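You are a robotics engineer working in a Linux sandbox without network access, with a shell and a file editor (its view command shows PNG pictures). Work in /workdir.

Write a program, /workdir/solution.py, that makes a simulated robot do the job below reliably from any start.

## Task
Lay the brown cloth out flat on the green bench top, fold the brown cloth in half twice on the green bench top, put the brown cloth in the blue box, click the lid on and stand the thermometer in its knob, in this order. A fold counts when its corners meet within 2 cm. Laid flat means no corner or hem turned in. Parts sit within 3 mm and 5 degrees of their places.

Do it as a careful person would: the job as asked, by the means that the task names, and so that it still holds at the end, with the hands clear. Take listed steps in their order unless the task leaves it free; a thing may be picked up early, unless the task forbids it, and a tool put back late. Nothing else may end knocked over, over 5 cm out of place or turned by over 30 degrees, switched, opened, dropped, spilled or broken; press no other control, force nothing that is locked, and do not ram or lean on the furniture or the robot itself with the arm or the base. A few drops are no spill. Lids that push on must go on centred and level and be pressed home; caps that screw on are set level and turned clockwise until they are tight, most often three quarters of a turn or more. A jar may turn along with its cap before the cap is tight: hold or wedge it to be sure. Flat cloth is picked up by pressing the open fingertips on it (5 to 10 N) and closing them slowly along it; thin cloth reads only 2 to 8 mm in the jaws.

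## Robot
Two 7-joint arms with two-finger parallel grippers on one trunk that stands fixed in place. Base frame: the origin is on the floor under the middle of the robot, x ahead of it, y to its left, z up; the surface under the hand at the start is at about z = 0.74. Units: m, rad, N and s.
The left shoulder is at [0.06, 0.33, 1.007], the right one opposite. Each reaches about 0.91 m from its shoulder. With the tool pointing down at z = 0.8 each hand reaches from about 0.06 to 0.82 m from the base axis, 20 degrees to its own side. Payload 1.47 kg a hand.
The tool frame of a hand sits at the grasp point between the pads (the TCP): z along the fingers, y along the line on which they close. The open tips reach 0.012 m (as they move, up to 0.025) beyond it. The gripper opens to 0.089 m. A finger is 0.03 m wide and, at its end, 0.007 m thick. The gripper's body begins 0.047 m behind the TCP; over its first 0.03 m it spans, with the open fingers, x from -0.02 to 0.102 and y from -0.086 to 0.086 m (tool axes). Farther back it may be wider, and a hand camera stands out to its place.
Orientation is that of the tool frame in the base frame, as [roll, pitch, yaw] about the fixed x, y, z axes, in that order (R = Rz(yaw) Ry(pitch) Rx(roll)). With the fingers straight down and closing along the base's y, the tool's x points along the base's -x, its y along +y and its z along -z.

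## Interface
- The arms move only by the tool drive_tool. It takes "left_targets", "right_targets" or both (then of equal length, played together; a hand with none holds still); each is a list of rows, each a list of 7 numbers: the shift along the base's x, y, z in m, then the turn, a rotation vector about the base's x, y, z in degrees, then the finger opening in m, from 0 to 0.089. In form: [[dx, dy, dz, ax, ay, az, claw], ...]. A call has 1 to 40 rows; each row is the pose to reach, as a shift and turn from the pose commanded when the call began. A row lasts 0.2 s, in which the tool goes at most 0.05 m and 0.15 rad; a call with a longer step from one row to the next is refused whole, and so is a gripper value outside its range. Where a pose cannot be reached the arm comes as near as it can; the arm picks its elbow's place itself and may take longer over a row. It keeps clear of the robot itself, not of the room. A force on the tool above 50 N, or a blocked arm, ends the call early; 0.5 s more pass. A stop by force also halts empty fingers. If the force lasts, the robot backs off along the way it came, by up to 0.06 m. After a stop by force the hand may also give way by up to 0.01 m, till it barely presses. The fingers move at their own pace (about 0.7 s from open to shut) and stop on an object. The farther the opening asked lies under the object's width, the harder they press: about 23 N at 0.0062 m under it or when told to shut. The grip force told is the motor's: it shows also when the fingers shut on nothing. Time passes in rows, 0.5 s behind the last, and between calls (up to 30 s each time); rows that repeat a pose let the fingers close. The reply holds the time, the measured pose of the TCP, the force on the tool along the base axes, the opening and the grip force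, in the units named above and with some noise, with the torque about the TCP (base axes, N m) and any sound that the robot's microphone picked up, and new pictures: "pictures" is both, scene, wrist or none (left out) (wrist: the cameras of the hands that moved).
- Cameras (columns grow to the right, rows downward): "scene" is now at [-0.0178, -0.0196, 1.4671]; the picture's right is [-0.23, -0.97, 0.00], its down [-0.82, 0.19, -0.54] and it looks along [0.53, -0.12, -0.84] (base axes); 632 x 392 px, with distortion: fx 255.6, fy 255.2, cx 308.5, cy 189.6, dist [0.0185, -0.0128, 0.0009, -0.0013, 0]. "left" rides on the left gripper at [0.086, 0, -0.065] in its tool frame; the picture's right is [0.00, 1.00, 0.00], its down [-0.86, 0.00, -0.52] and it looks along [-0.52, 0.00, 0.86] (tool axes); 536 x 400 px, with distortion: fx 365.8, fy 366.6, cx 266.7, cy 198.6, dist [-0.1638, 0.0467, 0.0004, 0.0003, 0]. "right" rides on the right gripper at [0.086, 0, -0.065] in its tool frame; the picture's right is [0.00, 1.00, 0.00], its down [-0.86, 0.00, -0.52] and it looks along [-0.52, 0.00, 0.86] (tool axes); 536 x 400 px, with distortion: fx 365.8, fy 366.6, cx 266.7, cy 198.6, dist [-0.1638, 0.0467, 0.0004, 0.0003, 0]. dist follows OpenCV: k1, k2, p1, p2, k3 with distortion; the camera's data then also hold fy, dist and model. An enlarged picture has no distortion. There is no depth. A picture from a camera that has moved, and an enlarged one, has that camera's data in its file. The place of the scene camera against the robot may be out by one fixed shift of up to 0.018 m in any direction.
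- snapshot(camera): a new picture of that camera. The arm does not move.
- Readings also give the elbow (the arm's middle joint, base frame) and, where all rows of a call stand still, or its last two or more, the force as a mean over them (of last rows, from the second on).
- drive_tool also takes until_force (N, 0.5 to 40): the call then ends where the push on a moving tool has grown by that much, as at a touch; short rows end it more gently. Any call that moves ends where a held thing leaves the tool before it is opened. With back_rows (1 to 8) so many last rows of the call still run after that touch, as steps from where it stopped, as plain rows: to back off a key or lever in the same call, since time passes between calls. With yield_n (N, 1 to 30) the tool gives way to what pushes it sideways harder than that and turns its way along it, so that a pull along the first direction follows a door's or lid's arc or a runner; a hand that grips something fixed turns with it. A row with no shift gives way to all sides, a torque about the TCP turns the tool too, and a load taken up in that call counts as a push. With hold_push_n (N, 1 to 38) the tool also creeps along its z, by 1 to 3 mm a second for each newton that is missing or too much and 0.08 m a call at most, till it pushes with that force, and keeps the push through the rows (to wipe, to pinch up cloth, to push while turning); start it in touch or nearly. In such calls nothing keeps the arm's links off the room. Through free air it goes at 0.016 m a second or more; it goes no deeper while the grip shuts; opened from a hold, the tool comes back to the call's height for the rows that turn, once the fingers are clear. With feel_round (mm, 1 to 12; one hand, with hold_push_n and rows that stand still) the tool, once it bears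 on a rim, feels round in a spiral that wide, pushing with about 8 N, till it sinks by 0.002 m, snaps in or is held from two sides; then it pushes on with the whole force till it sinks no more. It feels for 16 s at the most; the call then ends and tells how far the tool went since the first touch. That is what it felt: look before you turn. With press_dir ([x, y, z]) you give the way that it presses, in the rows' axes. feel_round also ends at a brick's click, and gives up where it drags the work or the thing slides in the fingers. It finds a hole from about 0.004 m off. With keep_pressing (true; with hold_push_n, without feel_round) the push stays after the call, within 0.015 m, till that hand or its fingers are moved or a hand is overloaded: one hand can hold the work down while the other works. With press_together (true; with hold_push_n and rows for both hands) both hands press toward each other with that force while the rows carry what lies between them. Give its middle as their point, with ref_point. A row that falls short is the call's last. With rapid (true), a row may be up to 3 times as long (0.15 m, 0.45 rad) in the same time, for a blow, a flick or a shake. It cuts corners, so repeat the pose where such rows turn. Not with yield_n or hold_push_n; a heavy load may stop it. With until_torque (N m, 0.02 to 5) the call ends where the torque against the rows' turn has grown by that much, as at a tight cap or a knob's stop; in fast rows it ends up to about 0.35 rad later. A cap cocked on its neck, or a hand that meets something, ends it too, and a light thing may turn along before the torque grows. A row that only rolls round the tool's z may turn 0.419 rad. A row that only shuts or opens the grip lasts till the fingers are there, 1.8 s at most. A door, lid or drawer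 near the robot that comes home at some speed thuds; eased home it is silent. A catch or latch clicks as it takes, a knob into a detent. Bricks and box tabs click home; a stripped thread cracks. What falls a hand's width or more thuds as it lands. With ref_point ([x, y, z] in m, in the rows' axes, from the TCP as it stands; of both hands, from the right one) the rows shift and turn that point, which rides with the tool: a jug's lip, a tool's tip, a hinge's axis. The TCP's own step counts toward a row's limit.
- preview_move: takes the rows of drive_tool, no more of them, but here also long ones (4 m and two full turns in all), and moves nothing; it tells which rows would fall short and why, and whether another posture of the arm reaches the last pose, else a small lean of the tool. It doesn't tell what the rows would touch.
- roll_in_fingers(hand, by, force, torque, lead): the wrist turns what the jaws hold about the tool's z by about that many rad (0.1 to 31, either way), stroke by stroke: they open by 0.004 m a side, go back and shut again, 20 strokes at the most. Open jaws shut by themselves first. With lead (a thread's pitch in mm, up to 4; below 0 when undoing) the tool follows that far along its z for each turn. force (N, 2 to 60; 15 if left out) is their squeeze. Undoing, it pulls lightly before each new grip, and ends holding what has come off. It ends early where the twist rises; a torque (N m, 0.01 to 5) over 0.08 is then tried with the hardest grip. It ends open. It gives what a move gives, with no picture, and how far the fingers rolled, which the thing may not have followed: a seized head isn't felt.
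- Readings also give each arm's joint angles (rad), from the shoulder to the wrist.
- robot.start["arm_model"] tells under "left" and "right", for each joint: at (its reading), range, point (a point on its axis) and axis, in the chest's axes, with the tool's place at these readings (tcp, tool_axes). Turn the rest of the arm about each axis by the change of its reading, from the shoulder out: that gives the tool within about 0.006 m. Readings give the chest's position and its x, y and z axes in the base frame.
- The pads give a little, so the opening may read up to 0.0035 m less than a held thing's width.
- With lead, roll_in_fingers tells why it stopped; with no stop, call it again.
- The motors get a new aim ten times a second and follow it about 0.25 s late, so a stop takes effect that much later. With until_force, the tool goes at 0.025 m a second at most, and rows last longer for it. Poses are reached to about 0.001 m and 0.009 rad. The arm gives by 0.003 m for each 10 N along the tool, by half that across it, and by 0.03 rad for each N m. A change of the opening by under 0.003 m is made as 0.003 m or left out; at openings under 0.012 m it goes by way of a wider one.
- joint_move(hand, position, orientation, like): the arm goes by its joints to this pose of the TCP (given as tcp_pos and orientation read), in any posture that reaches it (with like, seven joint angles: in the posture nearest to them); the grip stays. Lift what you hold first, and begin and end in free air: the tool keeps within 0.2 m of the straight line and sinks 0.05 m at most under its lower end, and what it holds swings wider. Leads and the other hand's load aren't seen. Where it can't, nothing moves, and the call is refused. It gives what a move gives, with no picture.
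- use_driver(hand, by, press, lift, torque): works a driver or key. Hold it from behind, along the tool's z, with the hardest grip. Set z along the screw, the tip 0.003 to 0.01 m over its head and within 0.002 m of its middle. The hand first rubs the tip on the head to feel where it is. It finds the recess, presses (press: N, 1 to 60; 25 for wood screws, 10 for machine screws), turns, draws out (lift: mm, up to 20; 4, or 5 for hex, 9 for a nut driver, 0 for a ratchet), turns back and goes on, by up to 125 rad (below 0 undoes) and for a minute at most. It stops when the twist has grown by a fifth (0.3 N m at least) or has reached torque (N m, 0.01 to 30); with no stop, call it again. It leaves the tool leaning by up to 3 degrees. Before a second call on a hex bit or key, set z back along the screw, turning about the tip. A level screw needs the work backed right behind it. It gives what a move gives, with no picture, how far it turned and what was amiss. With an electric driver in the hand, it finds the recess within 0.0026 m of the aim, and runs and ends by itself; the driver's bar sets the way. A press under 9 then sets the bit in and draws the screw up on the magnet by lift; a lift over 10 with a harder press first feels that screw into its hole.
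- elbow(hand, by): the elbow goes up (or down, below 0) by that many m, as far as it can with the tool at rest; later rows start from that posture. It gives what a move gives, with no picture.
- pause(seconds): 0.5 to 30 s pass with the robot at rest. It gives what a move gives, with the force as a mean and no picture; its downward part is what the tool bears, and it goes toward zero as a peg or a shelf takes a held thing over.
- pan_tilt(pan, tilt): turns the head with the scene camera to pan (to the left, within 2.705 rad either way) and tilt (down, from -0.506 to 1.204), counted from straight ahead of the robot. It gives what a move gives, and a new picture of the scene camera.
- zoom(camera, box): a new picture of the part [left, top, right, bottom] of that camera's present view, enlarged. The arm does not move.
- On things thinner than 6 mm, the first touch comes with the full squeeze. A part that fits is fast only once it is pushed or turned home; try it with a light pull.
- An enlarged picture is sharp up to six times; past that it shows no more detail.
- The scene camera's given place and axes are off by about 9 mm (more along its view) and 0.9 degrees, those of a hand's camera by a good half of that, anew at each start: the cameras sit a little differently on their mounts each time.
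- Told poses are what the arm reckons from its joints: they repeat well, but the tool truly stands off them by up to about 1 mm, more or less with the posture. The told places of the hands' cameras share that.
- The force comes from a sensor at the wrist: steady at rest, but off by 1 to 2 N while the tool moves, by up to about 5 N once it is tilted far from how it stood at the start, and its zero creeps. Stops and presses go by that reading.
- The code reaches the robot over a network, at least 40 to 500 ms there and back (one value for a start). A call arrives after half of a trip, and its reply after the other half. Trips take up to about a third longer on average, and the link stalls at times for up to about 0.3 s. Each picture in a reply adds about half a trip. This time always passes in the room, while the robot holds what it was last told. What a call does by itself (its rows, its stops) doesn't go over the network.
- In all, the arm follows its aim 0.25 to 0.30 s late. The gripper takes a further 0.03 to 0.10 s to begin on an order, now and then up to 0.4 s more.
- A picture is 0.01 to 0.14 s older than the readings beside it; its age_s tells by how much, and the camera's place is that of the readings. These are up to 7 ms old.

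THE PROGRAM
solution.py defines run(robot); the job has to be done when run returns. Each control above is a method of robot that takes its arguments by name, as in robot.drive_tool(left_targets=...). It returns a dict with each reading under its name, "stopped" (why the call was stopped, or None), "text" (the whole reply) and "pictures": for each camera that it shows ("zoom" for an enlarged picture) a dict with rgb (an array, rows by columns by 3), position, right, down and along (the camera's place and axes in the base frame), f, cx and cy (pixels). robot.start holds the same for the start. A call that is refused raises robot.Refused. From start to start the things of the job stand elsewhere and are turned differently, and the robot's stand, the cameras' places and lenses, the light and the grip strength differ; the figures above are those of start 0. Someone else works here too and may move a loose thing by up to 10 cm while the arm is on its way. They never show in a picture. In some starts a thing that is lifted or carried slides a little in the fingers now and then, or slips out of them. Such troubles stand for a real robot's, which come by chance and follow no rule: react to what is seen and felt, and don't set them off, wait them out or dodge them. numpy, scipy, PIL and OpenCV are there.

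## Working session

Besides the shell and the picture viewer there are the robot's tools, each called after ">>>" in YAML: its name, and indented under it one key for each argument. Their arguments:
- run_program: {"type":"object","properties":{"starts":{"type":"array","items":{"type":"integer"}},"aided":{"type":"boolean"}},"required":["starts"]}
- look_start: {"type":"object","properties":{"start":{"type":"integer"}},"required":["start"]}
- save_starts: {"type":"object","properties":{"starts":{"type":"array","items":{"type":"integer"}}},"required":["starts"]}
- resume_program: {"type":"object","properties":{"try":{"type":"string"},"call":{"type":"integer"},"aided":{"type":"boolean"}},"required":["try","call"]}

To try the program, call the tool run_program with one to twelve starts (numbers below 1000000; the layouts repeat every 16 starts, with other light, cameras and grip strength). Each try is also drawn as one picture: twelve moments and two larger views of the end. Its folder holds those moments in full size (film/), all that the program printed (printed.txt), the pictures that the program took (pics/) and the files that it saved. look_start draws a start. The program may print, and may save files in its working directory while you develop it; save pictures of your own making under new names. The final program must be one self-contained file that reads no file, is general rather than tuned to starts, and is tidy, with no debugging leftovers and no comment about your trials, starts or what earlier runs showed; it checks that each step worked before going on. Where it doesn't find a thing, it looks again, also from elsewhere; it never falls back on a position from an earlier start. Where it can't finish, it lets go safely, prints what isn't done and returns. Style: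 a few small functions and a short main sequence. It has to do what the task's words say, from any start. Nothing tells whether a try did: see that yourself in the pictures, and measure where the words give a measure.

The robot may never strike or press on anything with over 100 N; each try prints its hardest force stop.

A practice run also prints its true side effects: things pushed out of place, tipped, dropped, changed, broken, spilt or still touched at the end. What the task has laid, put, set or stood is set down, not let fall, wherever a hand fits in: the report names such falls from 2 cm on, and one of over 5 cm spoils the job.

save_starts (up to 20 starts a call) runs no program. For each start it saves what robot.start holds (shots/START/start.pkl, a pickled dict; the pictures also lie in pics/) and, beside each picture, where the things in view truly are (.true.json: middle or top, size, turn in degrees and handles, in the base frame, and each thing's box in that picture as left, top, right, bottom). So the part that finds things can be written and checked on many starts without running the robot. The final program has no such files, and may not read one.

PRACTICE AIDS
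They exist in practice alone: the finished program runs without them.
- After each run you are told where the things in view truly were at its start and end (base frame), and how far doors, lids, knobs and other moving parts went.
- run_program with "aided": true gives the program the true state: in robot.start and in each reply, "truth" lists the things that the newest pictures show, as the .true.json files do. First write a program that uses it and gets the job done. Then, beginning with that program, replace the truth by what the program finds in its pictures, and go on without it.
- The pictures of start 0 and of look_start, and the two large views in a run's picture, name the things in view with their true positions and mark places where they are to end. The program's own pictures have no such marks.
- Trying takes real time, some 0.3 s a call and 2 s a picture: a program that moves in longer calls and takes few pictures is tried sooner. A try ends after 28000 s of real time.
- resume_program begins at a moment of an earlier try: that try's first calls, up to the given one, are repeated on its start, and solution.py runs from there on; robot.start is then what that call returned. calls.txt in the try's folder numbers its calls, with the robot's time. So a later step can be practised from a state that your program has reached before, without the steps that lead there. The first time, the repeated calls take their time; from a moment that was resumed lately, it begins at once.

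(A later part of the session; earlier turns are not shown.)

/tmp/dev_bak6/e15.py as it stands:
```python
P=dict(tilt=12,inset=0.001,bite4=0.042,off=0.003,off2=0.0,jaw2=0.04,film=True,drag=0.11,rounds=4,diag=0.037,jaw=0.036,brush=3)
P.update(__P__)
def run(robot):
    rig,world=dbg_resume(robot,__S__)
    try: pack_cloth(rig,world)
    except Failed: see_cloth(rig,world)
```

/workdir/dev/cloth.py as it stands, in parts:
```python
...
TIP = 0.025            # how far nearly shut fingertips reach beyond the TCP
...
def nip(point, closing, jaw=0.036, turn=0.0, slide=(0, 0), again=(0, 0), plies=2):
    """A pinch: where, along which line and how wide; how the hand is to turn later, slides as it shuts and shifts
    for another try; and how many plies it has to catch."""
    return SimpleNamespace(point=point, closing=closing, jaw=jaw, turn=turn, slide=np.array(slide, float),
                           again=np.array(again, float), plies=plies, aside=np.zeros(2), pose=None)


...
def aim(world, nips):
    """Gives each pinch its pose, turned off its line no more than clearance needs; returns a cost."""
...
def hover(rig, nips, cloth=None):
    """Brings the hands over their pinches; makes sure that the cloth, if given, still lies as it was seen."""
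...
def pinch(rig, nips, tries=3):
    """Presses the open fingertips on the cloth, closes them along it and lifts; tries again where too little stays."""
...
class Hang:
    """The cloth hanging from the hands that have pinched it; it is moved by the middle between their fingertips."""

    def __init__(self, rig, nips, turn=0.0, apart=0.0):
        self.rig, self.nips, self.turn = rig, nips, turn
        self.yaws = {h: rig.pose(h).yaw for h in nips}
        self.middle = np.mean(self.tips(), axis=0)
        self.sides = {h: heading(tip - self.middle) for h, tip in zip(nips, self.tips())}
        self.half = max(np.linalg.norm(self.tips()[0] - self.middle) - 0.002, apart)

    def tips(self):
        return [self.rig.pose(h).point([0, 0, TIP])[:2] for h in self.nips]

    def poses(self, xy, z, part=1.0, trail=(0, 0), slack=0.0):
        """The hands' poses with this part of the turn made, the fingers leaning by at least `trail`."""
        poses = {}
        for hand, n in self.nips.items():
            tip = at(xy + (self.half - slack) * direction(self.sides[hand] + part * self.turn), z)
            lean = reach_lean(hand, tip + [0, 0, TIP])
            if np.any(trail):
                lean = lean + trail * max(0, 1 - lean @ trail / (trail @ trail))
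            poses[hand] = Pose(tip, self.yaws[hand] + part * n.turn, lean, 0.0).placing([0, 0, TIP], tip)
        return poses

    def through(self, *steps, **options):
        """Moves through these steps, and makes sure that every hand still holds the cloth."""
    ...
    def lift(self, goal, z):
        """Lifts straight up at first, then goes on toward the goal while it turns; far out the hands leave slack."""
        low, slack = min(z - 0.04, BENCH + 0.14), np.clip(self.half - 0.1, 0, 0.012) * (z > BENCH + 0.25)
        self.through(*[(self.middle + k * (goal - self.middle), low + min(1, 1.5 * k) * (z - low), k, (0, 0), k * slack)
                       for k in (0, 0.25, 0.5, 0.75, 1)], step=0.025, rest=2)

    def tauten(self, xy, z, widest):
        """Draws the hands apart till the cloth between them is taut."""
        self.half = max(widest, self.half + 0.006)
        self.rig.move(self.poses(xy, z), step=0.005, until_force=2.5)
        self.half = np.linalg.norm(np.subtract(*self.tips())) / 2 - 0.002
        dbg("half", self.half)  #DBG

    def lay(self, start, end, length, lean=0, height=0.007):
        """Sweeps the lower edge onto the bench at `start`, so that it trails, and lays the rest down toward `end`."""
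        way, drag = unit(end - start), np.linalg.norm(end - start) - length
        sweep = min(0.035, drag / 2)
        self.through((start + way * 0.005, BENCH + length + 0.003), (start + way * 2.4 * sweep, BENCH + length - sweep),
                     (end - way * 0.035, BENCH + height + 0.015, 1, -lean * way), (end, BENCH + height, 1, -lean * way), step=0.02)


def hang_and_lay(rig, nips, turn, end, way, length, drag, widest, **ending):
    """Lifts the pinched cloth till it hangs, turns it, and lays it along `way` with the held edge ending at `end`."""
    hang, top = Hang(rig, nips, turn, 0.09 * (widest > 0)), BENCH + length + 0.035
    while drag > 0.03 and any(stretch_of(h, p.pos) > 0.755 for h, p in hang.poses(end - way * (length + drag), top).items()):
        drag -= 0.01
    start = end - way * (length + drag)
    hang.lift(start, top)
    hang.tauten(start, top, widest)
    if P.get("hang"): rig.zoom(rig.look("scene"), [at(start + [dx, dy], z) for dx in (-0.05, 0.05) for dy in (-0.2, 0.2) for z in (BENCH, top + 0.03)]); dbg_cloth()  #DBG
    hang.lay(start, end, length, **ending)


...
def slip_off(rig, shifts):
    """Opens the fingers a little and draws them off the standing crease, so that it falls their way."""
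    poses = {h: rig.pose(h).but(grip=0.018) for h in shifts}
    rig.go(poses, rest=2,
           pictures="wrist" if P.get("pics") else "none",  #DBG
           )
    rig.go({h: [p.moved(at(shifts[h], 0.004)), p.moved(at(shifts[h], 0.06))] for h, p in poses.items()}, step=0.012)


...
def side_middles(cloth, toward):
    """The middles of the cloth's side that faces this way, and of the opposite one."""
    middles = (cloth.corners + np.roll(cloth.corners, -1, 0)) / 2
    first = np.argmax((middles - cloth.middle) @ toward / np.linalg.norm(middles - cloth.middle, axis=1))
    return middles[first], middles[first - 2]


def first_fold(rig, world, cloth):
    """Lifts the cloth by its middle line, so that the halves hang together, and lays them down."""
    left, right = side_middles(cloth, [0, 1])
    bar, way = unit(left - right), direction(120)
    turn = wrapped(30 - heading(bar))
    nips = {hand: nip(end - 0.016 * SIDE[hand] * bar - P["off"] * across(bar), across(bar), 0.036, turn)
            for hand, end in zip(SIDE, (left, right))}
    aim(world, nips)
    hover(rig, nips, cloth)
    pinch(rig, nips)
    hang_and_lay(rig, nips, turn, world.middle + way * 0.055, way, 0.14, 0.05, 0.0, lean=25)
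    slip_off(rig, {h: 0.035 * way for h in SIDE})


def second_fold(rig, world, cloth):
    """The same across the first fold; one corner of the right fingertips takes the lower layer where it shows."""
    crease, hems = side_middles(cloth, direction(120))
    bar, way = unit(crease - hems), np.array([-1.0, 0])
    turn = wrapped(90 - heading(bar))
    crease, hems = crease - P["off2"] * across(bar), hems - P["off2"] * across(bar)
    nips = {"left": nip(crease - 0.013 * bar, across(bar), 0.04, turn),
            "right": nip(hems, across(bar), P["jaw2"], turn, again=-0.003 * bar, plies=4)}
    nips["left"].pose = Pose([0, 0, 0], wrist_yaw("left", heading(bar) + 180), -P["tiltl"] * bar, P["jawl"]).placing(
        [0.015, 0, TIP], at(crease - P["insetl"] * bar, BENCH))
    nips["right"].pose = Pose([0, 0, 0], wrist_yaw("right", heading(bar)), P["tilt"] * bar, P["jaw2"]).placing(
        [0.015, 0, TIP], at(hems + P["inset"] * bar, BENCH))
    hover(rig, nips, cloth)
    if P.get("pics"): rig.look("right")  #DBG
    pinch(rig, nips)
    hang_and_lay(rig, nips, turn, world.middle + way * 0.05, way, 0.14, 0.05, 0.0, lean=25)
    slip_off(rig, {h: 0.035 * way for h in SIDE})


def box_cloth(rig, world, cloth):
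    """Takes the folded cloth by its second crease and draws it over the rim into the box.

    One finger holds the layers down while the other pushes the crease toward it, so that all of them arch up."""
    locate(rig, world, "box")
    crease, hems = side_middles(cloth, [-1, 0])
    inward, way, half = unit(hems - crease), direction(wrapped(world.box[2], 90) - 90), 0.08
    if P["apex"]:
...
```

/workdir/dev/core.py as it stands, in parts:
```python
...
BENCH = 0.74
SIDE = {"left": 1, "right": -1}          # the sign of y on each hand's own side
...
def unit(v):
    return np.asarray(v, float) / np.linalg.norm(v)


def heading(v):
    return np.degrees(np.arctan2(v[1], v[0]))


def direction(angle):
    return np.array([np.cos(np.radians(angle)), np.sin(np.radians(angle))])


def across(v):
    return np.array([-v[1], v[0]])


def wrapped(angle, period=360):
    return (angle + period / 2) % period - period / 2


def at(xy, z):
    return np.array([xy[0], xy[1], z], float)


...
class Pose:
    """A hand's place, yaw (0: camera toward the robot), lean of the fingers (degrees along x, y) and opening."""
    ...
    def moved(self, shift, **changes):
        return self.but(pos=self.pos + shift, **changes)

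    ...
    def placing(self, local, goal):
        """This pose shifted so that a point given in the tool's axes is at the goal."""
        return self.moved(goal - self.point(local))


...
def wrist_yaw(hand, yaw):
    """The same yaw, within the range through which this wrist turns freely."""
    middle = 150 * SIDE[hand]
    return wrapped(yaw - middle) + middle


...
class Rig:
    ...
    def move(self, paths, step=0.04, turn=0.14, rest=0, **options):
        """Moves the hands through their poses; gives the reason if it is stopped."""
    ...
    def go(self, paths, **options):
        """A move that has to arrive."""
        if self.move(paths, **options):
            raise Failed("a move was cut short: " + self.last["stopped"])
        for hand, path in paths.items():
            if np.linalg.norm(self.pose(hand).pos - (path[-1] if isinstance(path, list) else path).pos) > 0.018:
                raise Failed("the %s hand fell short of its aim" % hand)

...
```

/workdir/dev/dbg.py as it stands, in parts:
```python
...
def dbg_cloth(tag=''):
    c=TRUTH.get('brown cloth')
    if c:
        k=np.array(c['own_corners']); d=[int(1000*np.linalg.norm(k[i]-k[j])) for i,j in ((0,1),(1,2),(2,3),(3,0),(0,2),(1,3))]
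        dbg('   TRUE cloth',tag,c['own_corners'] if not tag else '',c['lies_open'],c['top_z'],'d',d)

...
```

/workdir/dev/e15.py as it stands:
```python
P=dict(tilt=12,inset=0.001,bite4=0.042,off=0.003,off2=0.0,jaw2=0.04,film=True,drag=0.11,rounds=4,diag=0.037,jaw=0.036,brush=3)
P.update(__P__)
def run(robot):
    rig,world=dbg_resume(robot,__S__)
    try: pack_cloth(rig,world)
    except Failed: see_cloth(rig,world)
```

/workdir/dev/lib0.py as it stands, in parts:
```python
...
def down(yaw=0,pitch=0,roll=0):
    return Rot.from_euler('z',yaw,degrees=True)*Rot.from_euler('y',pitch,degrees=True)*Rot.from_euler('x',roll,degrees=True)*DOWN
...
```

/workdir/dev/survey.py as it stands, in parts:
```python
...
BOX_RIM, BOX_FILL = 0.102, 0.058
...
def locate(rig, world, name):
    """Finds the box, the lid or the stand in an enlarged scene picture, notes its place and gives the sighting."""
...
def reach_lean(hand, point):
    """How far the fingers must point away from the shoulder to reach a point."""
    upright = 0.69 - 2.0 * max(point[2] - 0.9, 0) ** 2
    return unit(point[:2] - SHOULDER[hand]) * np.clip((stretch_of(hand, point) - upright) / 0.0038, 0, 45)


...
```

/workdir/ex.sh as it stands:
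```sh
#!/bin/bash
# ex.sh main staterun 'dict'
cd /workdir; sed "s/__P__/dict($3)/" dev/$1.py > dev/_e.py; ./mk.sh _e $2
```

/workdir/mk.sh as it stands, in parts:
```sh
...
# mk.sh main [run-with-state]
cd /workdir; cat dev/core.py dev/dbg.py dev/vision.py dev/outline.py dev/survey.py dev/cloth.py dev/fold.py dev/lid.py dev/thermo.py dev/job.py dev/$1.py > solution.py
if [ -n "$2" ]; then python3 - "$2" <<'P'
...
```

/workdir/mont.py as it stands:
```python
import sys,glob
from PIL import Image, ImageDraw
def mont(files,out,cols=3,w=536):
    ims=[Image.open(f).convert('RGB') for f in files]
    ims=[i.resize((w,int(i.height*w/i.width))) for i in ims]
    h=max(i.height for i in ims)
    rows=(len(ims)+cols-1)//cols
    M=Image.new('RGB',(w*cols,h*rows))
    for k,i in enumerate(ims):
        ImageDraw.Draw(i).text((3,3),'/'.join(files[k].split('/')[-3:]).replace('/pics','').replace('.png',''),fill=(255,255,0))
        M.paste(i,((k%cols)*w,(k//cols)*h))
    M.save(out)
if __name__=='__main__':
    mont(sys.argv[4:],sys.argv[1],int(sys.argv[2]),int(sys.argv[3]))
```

```bash
cd /workdir && python3 - <<'E'
import re
s=open('dev/cloth.py').read()
def sub(a,b,cnt=1):
    global s
    assert a in s,a
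    s=s.replace(a,b,cnt)
sub('''    def __init__(self, rig, nips, turn=0.0, apart=0.0):''','''    def __init__(self, rig, nips, turn=0.0):''')
sub('''max(np.linalg.norm(self.tips()[0] - self.middle) - 0.002, apart)''','''np.linalg.norm(self.tips()[0] - self.middle) - 0.002''')
sub('''    def poses(self, xy, z, part=1.0, trail=(0, 0), slack=0.0):
        """The hands' poses with this part of the turn made, the fingers leaning by at least `trail`."""
        poses = {}
        for hand, n in self.nips.items():
            tip = at(xy + (self.half - slack) * direction(self.sides[hand] + part * self.turn), z)
            lean = reach_lean(hand, tip + [0, 0, TIP])
            if np.any(trail):
                lean = lean + trail * max(0, 1 - lean @ trail / (trail @ trail))
''','''    def poses(self, xy, z, part=1.0, slack=0.0):
        """The hands' poses with this part of the turn made; where they are close, they lean apart."""
        poses, apart = {}, np.clip(500 * (0.09 - self.half), 0, 20) * (len(self.nips) - 1)
        for hand, n in self.nips.items():
            side = direction(self.sides[hand] + part * self.turn)
            tip = at(xy + (self.half - slack) * side, z)
            lean = reach_lean(hand, tip + [0, 0, TIP]) - apart * side
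''')
sub('''low + min(1, 1.5 * k) * (z - low), k, (0, 0), k * slack)''','''low + min(1, 1.5 * k) * (z - low), k, k * slack)''')
sub('''    def lay(self, start, end, length, lean=0, height=0.007):''','''    def lay(self, start, end, length, height):''')
sub('''(end - way * 0.035, BENCH + height + 0.015, 1, -lean * way), (end, BENCH + height, 1, -lean * way), step=0.02)''','''(end - way * 0.035, BENCH + height + 0.015), (end, BENCH + height), step=0.02)''')
sub('''def hang_and_lay(rig, nips, turn, end, way, length, drag, widest, **ending):''','''def hang_and_lay(rig, nips, turn, end, way, length, drag, widest, height):''')
sub('''Hang(rig, nips, turn, 0.09 * (widest > 0))''','''Hang(rig, nips, turn)''')
sub('''    hang.lift(start, top)
''','''    if hang.half < 0.09:
        hang.through((hang.middle, BENCH + 0.12, 0), step=0.025, rest=2)
        hang.tauten(hang.middle, BENCH + 0.12, 0.095, 0)
    hang.lift(start, top)
''')
sub('''    def tauten(self, xy, z, widest):''','''    def tauten(self, xy, z, widest, part=1.0):''')
sub('''self.rig.move(self.poses(xy, z), step=0.005''','''self.rig.move(self.poses(xy, z, part), step=0.005''')
sub('''hang.lay(start, end, length, **ending)''','''hang.lay(start, end, length, height)''')
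sub('''    rig.go({h: [p.moved(at(shifts[h], 0.004)), p.moved(at(shifts[h], 0.06))] for h, p in poses.items()}, step=0.012)
''','''    rig.move({h: [p.moved(at(shifts[h], 0.004)), p.moved(at(shifts[h], 0.05))] for h, p in poses.items()}, step=0.012)
''')
i=s.index('def first_fold'); s=s[:i].rstrip()+'\n'
open('dev/cloth.py','w').write(s)
open('dev/fold.py','w').write('''

def first_fold(rig, world, cloth):
    """Lifts the cloth by its middle line, so that the halves hang together, and lays them down."""
    left, right = side_middles(cloth, direction(115))
    bar, way = unit(left - right), direction(80)
    turn = wrapped(170 - heading(bar))
    nips = {hand: nip(end - 0.016 * SIDE[hand] * bar + P["off"] * across(bar), across(bar), 0.036, turn)
            for hand, end in zip(SIDE, (left, right))}
    aim(world, nips)
    hover(rig, nips, cloth)
    pinch(rig, nips)
    hang_and_lay(rig, nips, turn, world.middle * [1, 0.6] + 0.01 + way * 0.06, way, 0.14, P["drag1"], 0.0, 0.007)
    slip_off(rig, {h: 0.035 * way for h in SIDE})


def scoop(edge, inward, yaw, bite, lean):
    """A grip on an edge: one finger holds the cloth down, the other pushes the edge till it stands up between them."""
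    jaw = bite + 0.012
    n = nip(edge + (bite - jaw / 2) * inward, inward, jaw, slide=jaw / 2 * inward)
    n.pose = Pose([0, 0, 0], yaw, lean * inward, jaw).placing([0, 0, TIP], at(n.point, BENCH + 0.002))
    return n


def second_fold(rig, world, cloth):
    """Takes the near end by its corners and lays it over onto the far end."""
    near, far = (dict(zip(SIDE, sorted(pair, key=lambda corner: -corner[1])))
                 for pair in cloth.corners[np.argsort(cloth.corners[:, 0])].reshape(2, 2, 2))
    inward, way = (across(unit(end["right"] - end["left"])) for end in (near, far))
    bite = P["bite"]
    nips = {h: scoop(near[h] - 0.016 * SIDE[h] * across(inward), inward, wrist_yaw(h, heading(inward) - 90 * SIDE[h]), bite, P["slean"])
            for h in SIDE}
    hover(rig, nips, cloth)
    pinch(rig, nips, tries=1)
    dbg_cloth()  #DBG
    turn = wrapped(heading(way) - heading(inward))
    for n in nips.values():
        n.turn = turn
    hang = Hang(rig, nips, turn, lean_apart=False)
    end = far["right"] + (hang.half + 0.018) * across(way) - (bite - P["over"]) * way
    hang.through(*[(hang.middle + k * (end - hang.middle), BENCH + rise, k) for k, rise in
                   ((0.1, 0.035), (0.42, P["top"]), (0.58, P["top"]), (0.9, 0.035), (1, 0.009))], step=0.015)
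    dbg_cloth()  #DBG
    slip_off(rig, {h: (bite + 0.005) * way for h in SIDE})


def box_cloth(rig, world, cloth):
    """Takes the folded cloth by its second crease and draws it over the rim into the box."""
    locate(rig, world, "box")
    crease, hems = side_middles(cloth, [-1, 0])
    inward, way, bite = unit(hems - crease), direction(wrapped(world.box[2], 90) - 90), P["bite4"]
    n = scoop(crease, inward, heading(inward) - 90, bite, P["lean4"])
    n.turn = wrapped(heading(-way) - heading(inward))
    hover(rig, {"right": n}, cloth)
    pinch(rig, {"right": n}, tries=1)
    dbg_cloth()  #DBG
    hang, middle, length = Hang(rig, {"right": n}), world.box[:2], 0.16 - bite
    hang.lift(middle - 0.2 * way, BENCH + length + 0.06)
    dbg_cloth()  #DBG
    hang.through((middle - 0.06 * way, BENCH + length * 0.8 + 0.055), (middle + 0.02 * way, BENCH + 0.11),
                 (middle + (0.094 - bite) * way, BENCH + BOX_FILL + 0.012), step=0.02)
    slip_off(rig, {"right": 0.012 * way})
''')
s=open('dev/cloth.py').read()
sub('''    def __init__(self, rig, nips, turn=0.0):
        self.rig, self.nips, self.turn = rig, nips, turn
''','''    def __init__(self, rig, nips, turn=0.0, lean_apart=True):
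        self.rig, self.nips, self.turn, self.lean_apart = rig, nips, turn, lean_apart and len(nips) > 1
''')
sub('''* (len(self.nips) - 1)''','''* self.lean_apart''')
open('dev/cloth.py','w').write(s)
for m in('m1','m3'):
    t=open(f'dev/{m}.py').read()
    t=re.sub(r'P=dict\(.*\)\n','P=dict(bite4=0.042,off=0.003,pics=False,film=True,drag=0.11,rounds=%d,diag=0.037,jaw=0.036,brush=3,lean4=3,drag1=0.095,bite=0.028,slean=2.5,over=0.004,top=0.1)\n'%(11 if m=='m3' else 24),t,1)
    open(f'dev/{m}.py','w').write(t)
t=open('dev/e15.py').read()
t=re.sub(r'P=dict\(.*\)\n','P=dict(bite4=0.042,off=0.003,pics=False,film=True,drag=0.11,rounds=3,diag=0.037,jaw=0.036,brush=3,lean4=3,drag1=0.095,bite=0.028,slean=2.5,over=0.004,top=0.1)\n',t,1)
open('dev/e15.py','w').write(t)
E
sed -n 1,12p /tmp/dev_bak6/cloth.py >/dev/null; grep -n '"off"' /tmp/dev_bak6/cloth.py; ./ex.sh e15 038_start6 ""
```

```text
418:    nips = {hand: nip(end - 0.016 * SIDE[hand] * bar - P["off"] * across(bar), across(bar), 0.036, turn)
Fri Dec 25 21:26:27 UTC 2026<stdin>:117: DeprecationWarning: 'count' is passed as positional argument
<stdin>:120: DeprecationWarning: 'count' is passed as positional argument
```

>>> resume_program:
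  try: "038_start6"
  call: 77
  aided: true

```text
start 6: the program ran to its end; ended at 252 s after 47 calls; force stops 0; side effects: none; picture: runs/046_start6/film.png
truly, at the start (base frame, m): brown cloth middle [0.515, 0.082, 0.756], its own corners [[0.569, 0.121, 0.741], [0.618, 0.088, 0.752], [0.45, -0.022, 0.741], [0.506, 0.191, 0.742]], 33% lying open; green bench top top [0.65, 0.05, 0.74], turned -90.0 degrees; blue box top [0.52, -0.275, 0.798], turned -90.0 degrees; thermometer middle [0.492, 0.308, 0.76], turned 58.0 degrees; white lid middle [0.773, 0.264, 0.76], turned -107.0 degrees; blue box middle [0.52, -0.275, 0.791], turned -90.0 degrees; thermometer stand middle [0.38, 0.375, 0.758], turned -90.0 degrees
truly, at the end (base frame, m): brown cloth middle [0.522, -0.28, 0.802], its own corners [[0.599, -0.222, 0.803], [0.602, -0.195, 0.799], [0.602, -0.192, 0.802], [0.598, -0.214, 0.802]], 27% lying open; green bench top top [0.65, 0.05, 0.74], turned -90.0 degrees; blue box top [0.52, -0.275, 0.798], turned -90.0 degrees; thermometer middle [0.492, 0.308, 0.76], turned 58.0 degrees; white lid middle [0.734, 0.443, 0.76], turned -90.0 degrees; thermometer stand middle [0.38, 0.375, 0.758], turned -90.0 degrees; blue box middle [0.52, -0.275, 0.791], turned -90.0 degrees
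```

```bash
cd /workdir; R=$(ls runs | tail -1); grep -v STATE runs/$R/log.txt | cut -c1-230; python3 mont.py pics/a.png 8 236 $(ls runs/$R/pics/*.png | tail -62 | grep -v scene)
```

```text
[2] look<see_cloth<pack_cloth snapshot t=138.6 taken
[3] zoom<see_cloth<pack_cloth zoom t=138.6 3.51 times
   TRUE cloth  [[0.691, 0.261, 0.741], [0.71, -0.064, 0.743], [0.392, -0.089, 0.741], [0.369, 0.227, 0.75]] 0.98 0.75 d [325, 318, 316, 323, 460, 448]
   SEEN sides [0.3208 0.3251 0.3238 0.3202] blunt 0.0058 dent 0.0051 bulge 0.0042 area 1.015
STAGE 0 real 1
[4] go<hover<first_fold  t=143.3 | l [0.5318, 0.2272, 0.804] y94 l[0, 0] F[0.1, 0.1, -0.1] w0.0358 | r [0.5495, -0.0627, 0.805] y-86 l[0, 0] F[0.2, -0.1, 0.1] w0.0358
[5] look<hover<first_fold snapshot t=143.3 taken
   stray 0
   TRUE cloth hover  0.98 0.75 d [325, 318, 316, 323, 460, 448]
[6] go<pinch<first_fold  t=144.8 | l [0.531, 0.2281, 0.7705] y94 l[0, 0] F[-0.1, 0.2, 0.2] w0.0358 | r [0.5514, -0.0625, 0.7703] y-86 l[0, 0] F[0.0, 0.1, 0.3] w0.0358
[7] press<pinch<first_fold  t=146.8 | l [0.5319, 0.2277, 0.7664] y94 l[0, 0] F[-1.6, 0.5, 8.2] w0.0365 | r [0.5522, -0.062, 0.7658] y-86 l[0, 0] F[-1.4, -1.0, 8.3] w0.0365
[8] press<pinch<first_fold  t=158.4 | l [0.5326, 0.2272, 0.7666] y94 l[0, 0] F[-0.6, -0.5, 7.6] w0.0026 | r [0.5527, -0.0621, 0.766] y-86 l[0, 0] F[-0.3, -0.5, 9.3] w0.0026
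[9] pinch<first_fold<pack_cloth  t=159.7 | l [0.5309, 0.2278, 0.7825] y94 l[0, 0] F[-0.1, 0.1, -0.1] w0.0026 | r [0.5513, -0.063, 0.7802] y-86 l[0, 0] F[0.3, 0.1, 0.3] w0.0026
[10] go<through<lift  t=164.9 | l [0.3478, -0.0867, 0.9399] y170 l[0, 0] F[0.1, 0.1, -0.4] w0.0026 | r [0.6309, -0.1353, 0.9398] y-10 l[0, 0] F[0.0, 0.1, 0.2] w0.0026
[11] tauten<hang_and_lay<first_fold  t=166.1 | l [0.3432, -0.0848, 0.9404] y170 l[0, 0] F[1.3, -0.1, -0.1] w0.0026 | r [0.6364, -0.1366, 0.9398] y-10 l[0, 0] F[-0.9, 0.4, 0.5] w0.0026
half 0.1468077133207482
[12] go<through<lay  t=170.0 | l [0.385, 0.1454, 0.7716] y170 l[0, 0] F[-0.1, 0.2, 0.7] w0.0026 | r [0.6706, 0.0918, 0.7722] y-10 l[13, 9] F[-0.1, 0.1, 1.9] w0.0026
[13] go<slip_off<first_fold  t=171.5 | l [0.3849, 0.1454, 0.7717] y170 l[0, 0] F[-0.1, 0.1, -0.1] w0.0176 | r [0.6697, 0.0916, 0.7715] y-10 l[13, 9] F[0.1, 0.0, 0.7] w0.0176
[14] slip_off<first_fold<pack_cloth  t=173.6 | l [0.3915, 0.1803, 0.8217] y170 l[0, 0] F[-0.2, 0.0, -0.3] w0.0176 | r [0.6773, 0.1254, 0.8218] y-10 l[13, 9] F[0.1, -0.1, 0.2] w0.0176
[15] park<pack_cloth  t=178.6 | l [0.35, 0.4403, 1.1] y90 l[0, 0] F[0.0, 0.1, 0.0] w0.089 q[1.2, -1.2, -0.7, 2.1, -0.8, 2.0, -1.0] | r [0.351, -0.4392, 1.1004] y-90 l[0, 0] F[0.3, -0.2, 0.2] w0.089 q[0.2, -0.6, -0.4, 2.2, -0.2, 1.
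[16] reset_posture<park<pack_cloth joint_move t=180.1 | l [0.3496, 0.44, 1.1001] y90 l[0, 0] F[-0.1, 0.0, -0.4] w0.089 q[0.6, -0.7, -0.6, 2.2, -0.4, 1.6, -1.5]
[17] look<see_cloth<pack_cloth snapshot t=180.1 taken
[18] zoom<see_cloth<pack_cloth zoom t=180.1 3.14 times
   TRUE cloth  [[0.344, 0.007, 0.741], [0.663, -0.045, 0.741], [0.668, -0.052, 0.742], [0.349, 0.0, 0.748]] 0.51 0.752 d [323, 8, 323, 11, 329, 317]
   SEEN sides [0.3351 0.1641 0.3319 0.1633] blunt 0.0059 dent 0.0048 bulge 0.0041 area 0.533
STAGE 1 real 104
[19] go<hover<second_fold  t=187.3 | l [0.3794, 0.1474, 0.8068] y258 l[3, -1] F[-0.1, 0.1, 0.0] w0.0403 | r [0.3519, 0.0189, 0.8071] y-282 l[3, 0] F[-0.1, -0.1, 0.3] w0.04
[20] look<hover<second_fold snapshot t=187.3 taken
   stray 0
   TRUE cloth hover  0.51 0.752 d [323, 8, 323, 11, 329, 317]
[21] go<pinch<second_fold  t=188.8 | l [0.3785, 0.1478, 0.7715] y258 l[2, -1] F[0.0, -0.1, 0.0] w0.0403 | r [0.3526, 0.0184, 0.7714] y-282 l[2, 0] F[0.1, -0.1, 0.4] w0.04
[22] press<pinch<second_fold  t=190.8 | l [0.3796, 0.1475, 0.7654] y258 l[2, 0] F[-2.5, 2.1, 8.3] w0.0413 | r [0.3531, 0.0188, 0.7653] y-282 l[3, 0] F[-0.5, -0.9, 7.4] w0.0403
[23] press<pinch<second_fold  t=194.5 | l [0.4003, 0.1422, 0.7666] y258 l[3, -1] F[-1.9, 0.5, 8.6] w0.0096 | r [0.3726, 0.0166, 0.767] y-281 l[3, 0] F[-1.5, 0.4, 8.4] w0.0026
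[24] pinch<second_fold<pack_cloth  t=195.8 | l [0.3983, 0.1429, 0.7828] y258 l[2, 0] F[0.0, 0.0, -0.2] w0.0096 | r [0.3721, 0.0141, 0.7828] y-281 l[2, -1] F[0.4, -0.1, 0.3] w0.0026
   TRUE cloth  [[0.365, 0.006, 0.752], [0.663, -0.045, 0.741], [0.667, -0.052, 0.742], [0.37, 0.001, 0.769]] 0.48 0.773 d [302, 8, 302, 18, 307, 297]
[25] go<through<second_fold  t=201.8 | l [0.6757, 0.0943, 0.7738] y260 l[0, 0] F[0.0, 0.0, -0.3] w0.0096 | r [0.6523, -0.0317, 0.7747] y-280 l[0, 0] F[0.0, 0.1, 0.6] w0.0026
   TRUE cloth  [[0.643, -0.038, 0.745], [0.665, -0.048, 0.741], [0.67, -0.055, 0.743], [0.65, -0.044, 0.761]] 0.26 0.765 d [24, 8, 29, 18, 31, 25]
[26] go<slip_off<second_fold  t=203.3 | l [0.6757, 0.0945, 0.7739] y260 l[0, 0] F[-0.2, 0.1, -0.2] w0.0176 | r [0.6524, -0.0318, 0.7747] y-280 l[0, 0] F[0.1, 0.1, 0.4] w0.0176
[27] slip_off<second_fold<pack_cloth  t=205.3 | l [0.7075, 0.0877, 0.8242] y260 l[0, 0] F[-0.5, -0.2, -0.4] w0.0176 | r [0.6841, -0.0383, 0.8246] y-280 l[0, 0] F[0.3, -0.2, 0.5] w0.0176
[28] park<pack_cloth  t=211.3 | l [0.3494, 0.4407, 1.0993] y90 l[0, 0] F[-0.5, 0.3, 0.2] w0.0864 q[-0.3, -0.6, -0.0, 2.2, -0.0, 1.5, -1.9] | r [0.3504, -0.4394, 1.1002] y-90 l[0, 0] F[-0.1, 0.3, 0.3] w0.0883 q[-2.1, 1.0, 2.4, 2.1,
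[29] reset_posture<park<pack_cloth joint_move t=213.1 | l [0.3501, 0.4397, 1.0999] y90 l[0, 0] F[0.0, 0.1, 0.0] w0.0864 q[0.6, -0.7, -0.6, 2.2, -0.4, 1.6, -1.5]
[30] reset_posture<park<pack_cloth joint_move t=217.4 | r [0.3502, -0.4396, 1.0999] y-90 l[0, 0] F[0.1, 0.0, 0.4] w0.0883 q[0.6, -0.7, -0.6, 2.2, -0.4, 1.6, -1.5]
[31] look<see_cloth<pack_cloth snapshot t=217.4 taken
[32] zoom<see_cloth<pack_cloth zoom t=217.4 6.08 times
   TRUE cloth  [[0.654, -0.045, 0.746], [0.665, -0.048, 0.741], [0.669, -0.055, 0.742], [0.665, -0.05, 0.745]] 0.26 0.763 d [12, 8, 7, 12, 18, 4]
   SEEN sides [0.1561 0.164  0.1706 0.1655] blunt 0.0044 dent 0.0029 bulge 0.0043 area 0.262
STAGE 2 real 189
[33] look<search<locate snapshot t=217.4 taken
[34] zoom<find<search zoom t=217.4 2.63 times
   FIT box [ 0.5202 -0.2745 -0.4474] 0.44 ([0.52, -0.275, 0.791], -90.0, 0)
[35] go<hover<box_cloth  t=222.1 | r [0.5495, 0.0602, 0.808] y-105 l[3, -1] F[0.2, 0.1, 1.0] w0.0531
[36] look<hover<box_cloth snapshot t=222.1 taken
   stray 0
   TRUE cloth hover  0.26 0.763 d [12, 8, 7, 12, 18, 4]
[37] go<pinch<box_cloth  t=223.6 | r [0.5497, 0.059, 0.7711] y-105 l[3, -1] F[0.1, 0.3, 0.5] w0.0531
[38] press<pinch<box_cloth  t=225.6 | r [0.5503, 0.0597, 0.7637] y-105 l[3, -1] F[-1.7, -1.5, 9.1] w0.0541
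[39] press<pinch<box_cloth  t=228.8 | r [0.5765, 0.0547, 0.7678] y-104 l[3, 0] F[-1.8, 0.5, 8.2] w0.008
[40] pinch<box_cloth<pack_cloth  t=230.0 | r [0.5756, 0.0518, 0.7816] y-104 l[3, 0] F[-0.1, -0.1, 0.3] w0.0058
   TRUE cloth  [[0.658, -0.049, 0.746], [0.665, -0.05, 0.741], [0.669, -0.057, 0.742], [0.665, -0.052, 0.745]] 0.22 0.786 d [8, 8, 7, 7, 14, 4]
[41] go<through<lift  t=235.2 | r [0.5195, -0.0738, 0.9432] y-0 l[0, 0] F[0.0, -0.1, 0.0] w0.0038
   TRUE cloth  [[0.594, -0.053, 0.809], [0.598, -0.101, 0.775], [0.597, -0.076, 0.771], [0.593, -0.057, 0.795]] 0.06 0.947 d [58, 25, 30, 14, 44, 48]
[42] go<through<box_cloth  t=239.1 | r [0.5184, -0.3263, 0.8361] y-0 l[0, 0] F[0.4, 0.7, 3.8] w0.0038
[43] go<slip_off<box_cloth  t=240.6 | r [0.518, -0.3266, 0.8352] y-0 l[0, 0] F[0.4, -0.3, 0.2] w0.0179
[44] slip_off<box_cloth<pack_cloth  t=242.5 | r [0.5181, -0.3387, 0.8862] y-0 l[0, 0] F[0.1, 0.3, 0.0] w0.0179
[45] park<pack_cloth  t=245.9 | l [0.3499, 0.4399, 1.1001] y90 l[0, 0] F[-0.1, -0.1, 0.0] w0.0864 q[0.6, -0.7, -0.6, 2.1, -0.4, 1.6, -1.5] | r [0.3499, -0.4396, 1.0996] y-90 l[0, 0] F[-0.1, -0.6, 0.3] w0.089 q[-2.6, 0.7, 2.6, 2.2,
[46] reset_posture<park<pack_cloth joint_move t=252.1 | r [0.35, -0.4401, 1.1001] y-90 l[0, 0] F[0.0, -0.2, 0.3] w0.089 q[0.6, -0.7, -0.6, 2.1, -0.4, 1.6, -1.5]
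[47] look<in_box<pack_cloth snapshot t=252.1 taken
[48] zoom<in_box<pack_cloth zoom t=252.1 2.74 times
   TRUE cloth  [[0.599, -0.222, 0.803], [0.602, -0.195, 0.799], [0.602, -0.192, 0.802], [0.598, -0.214, 0.802]] 0.27 0.819 d [27, 4, 22, 8, 30, 19]
```

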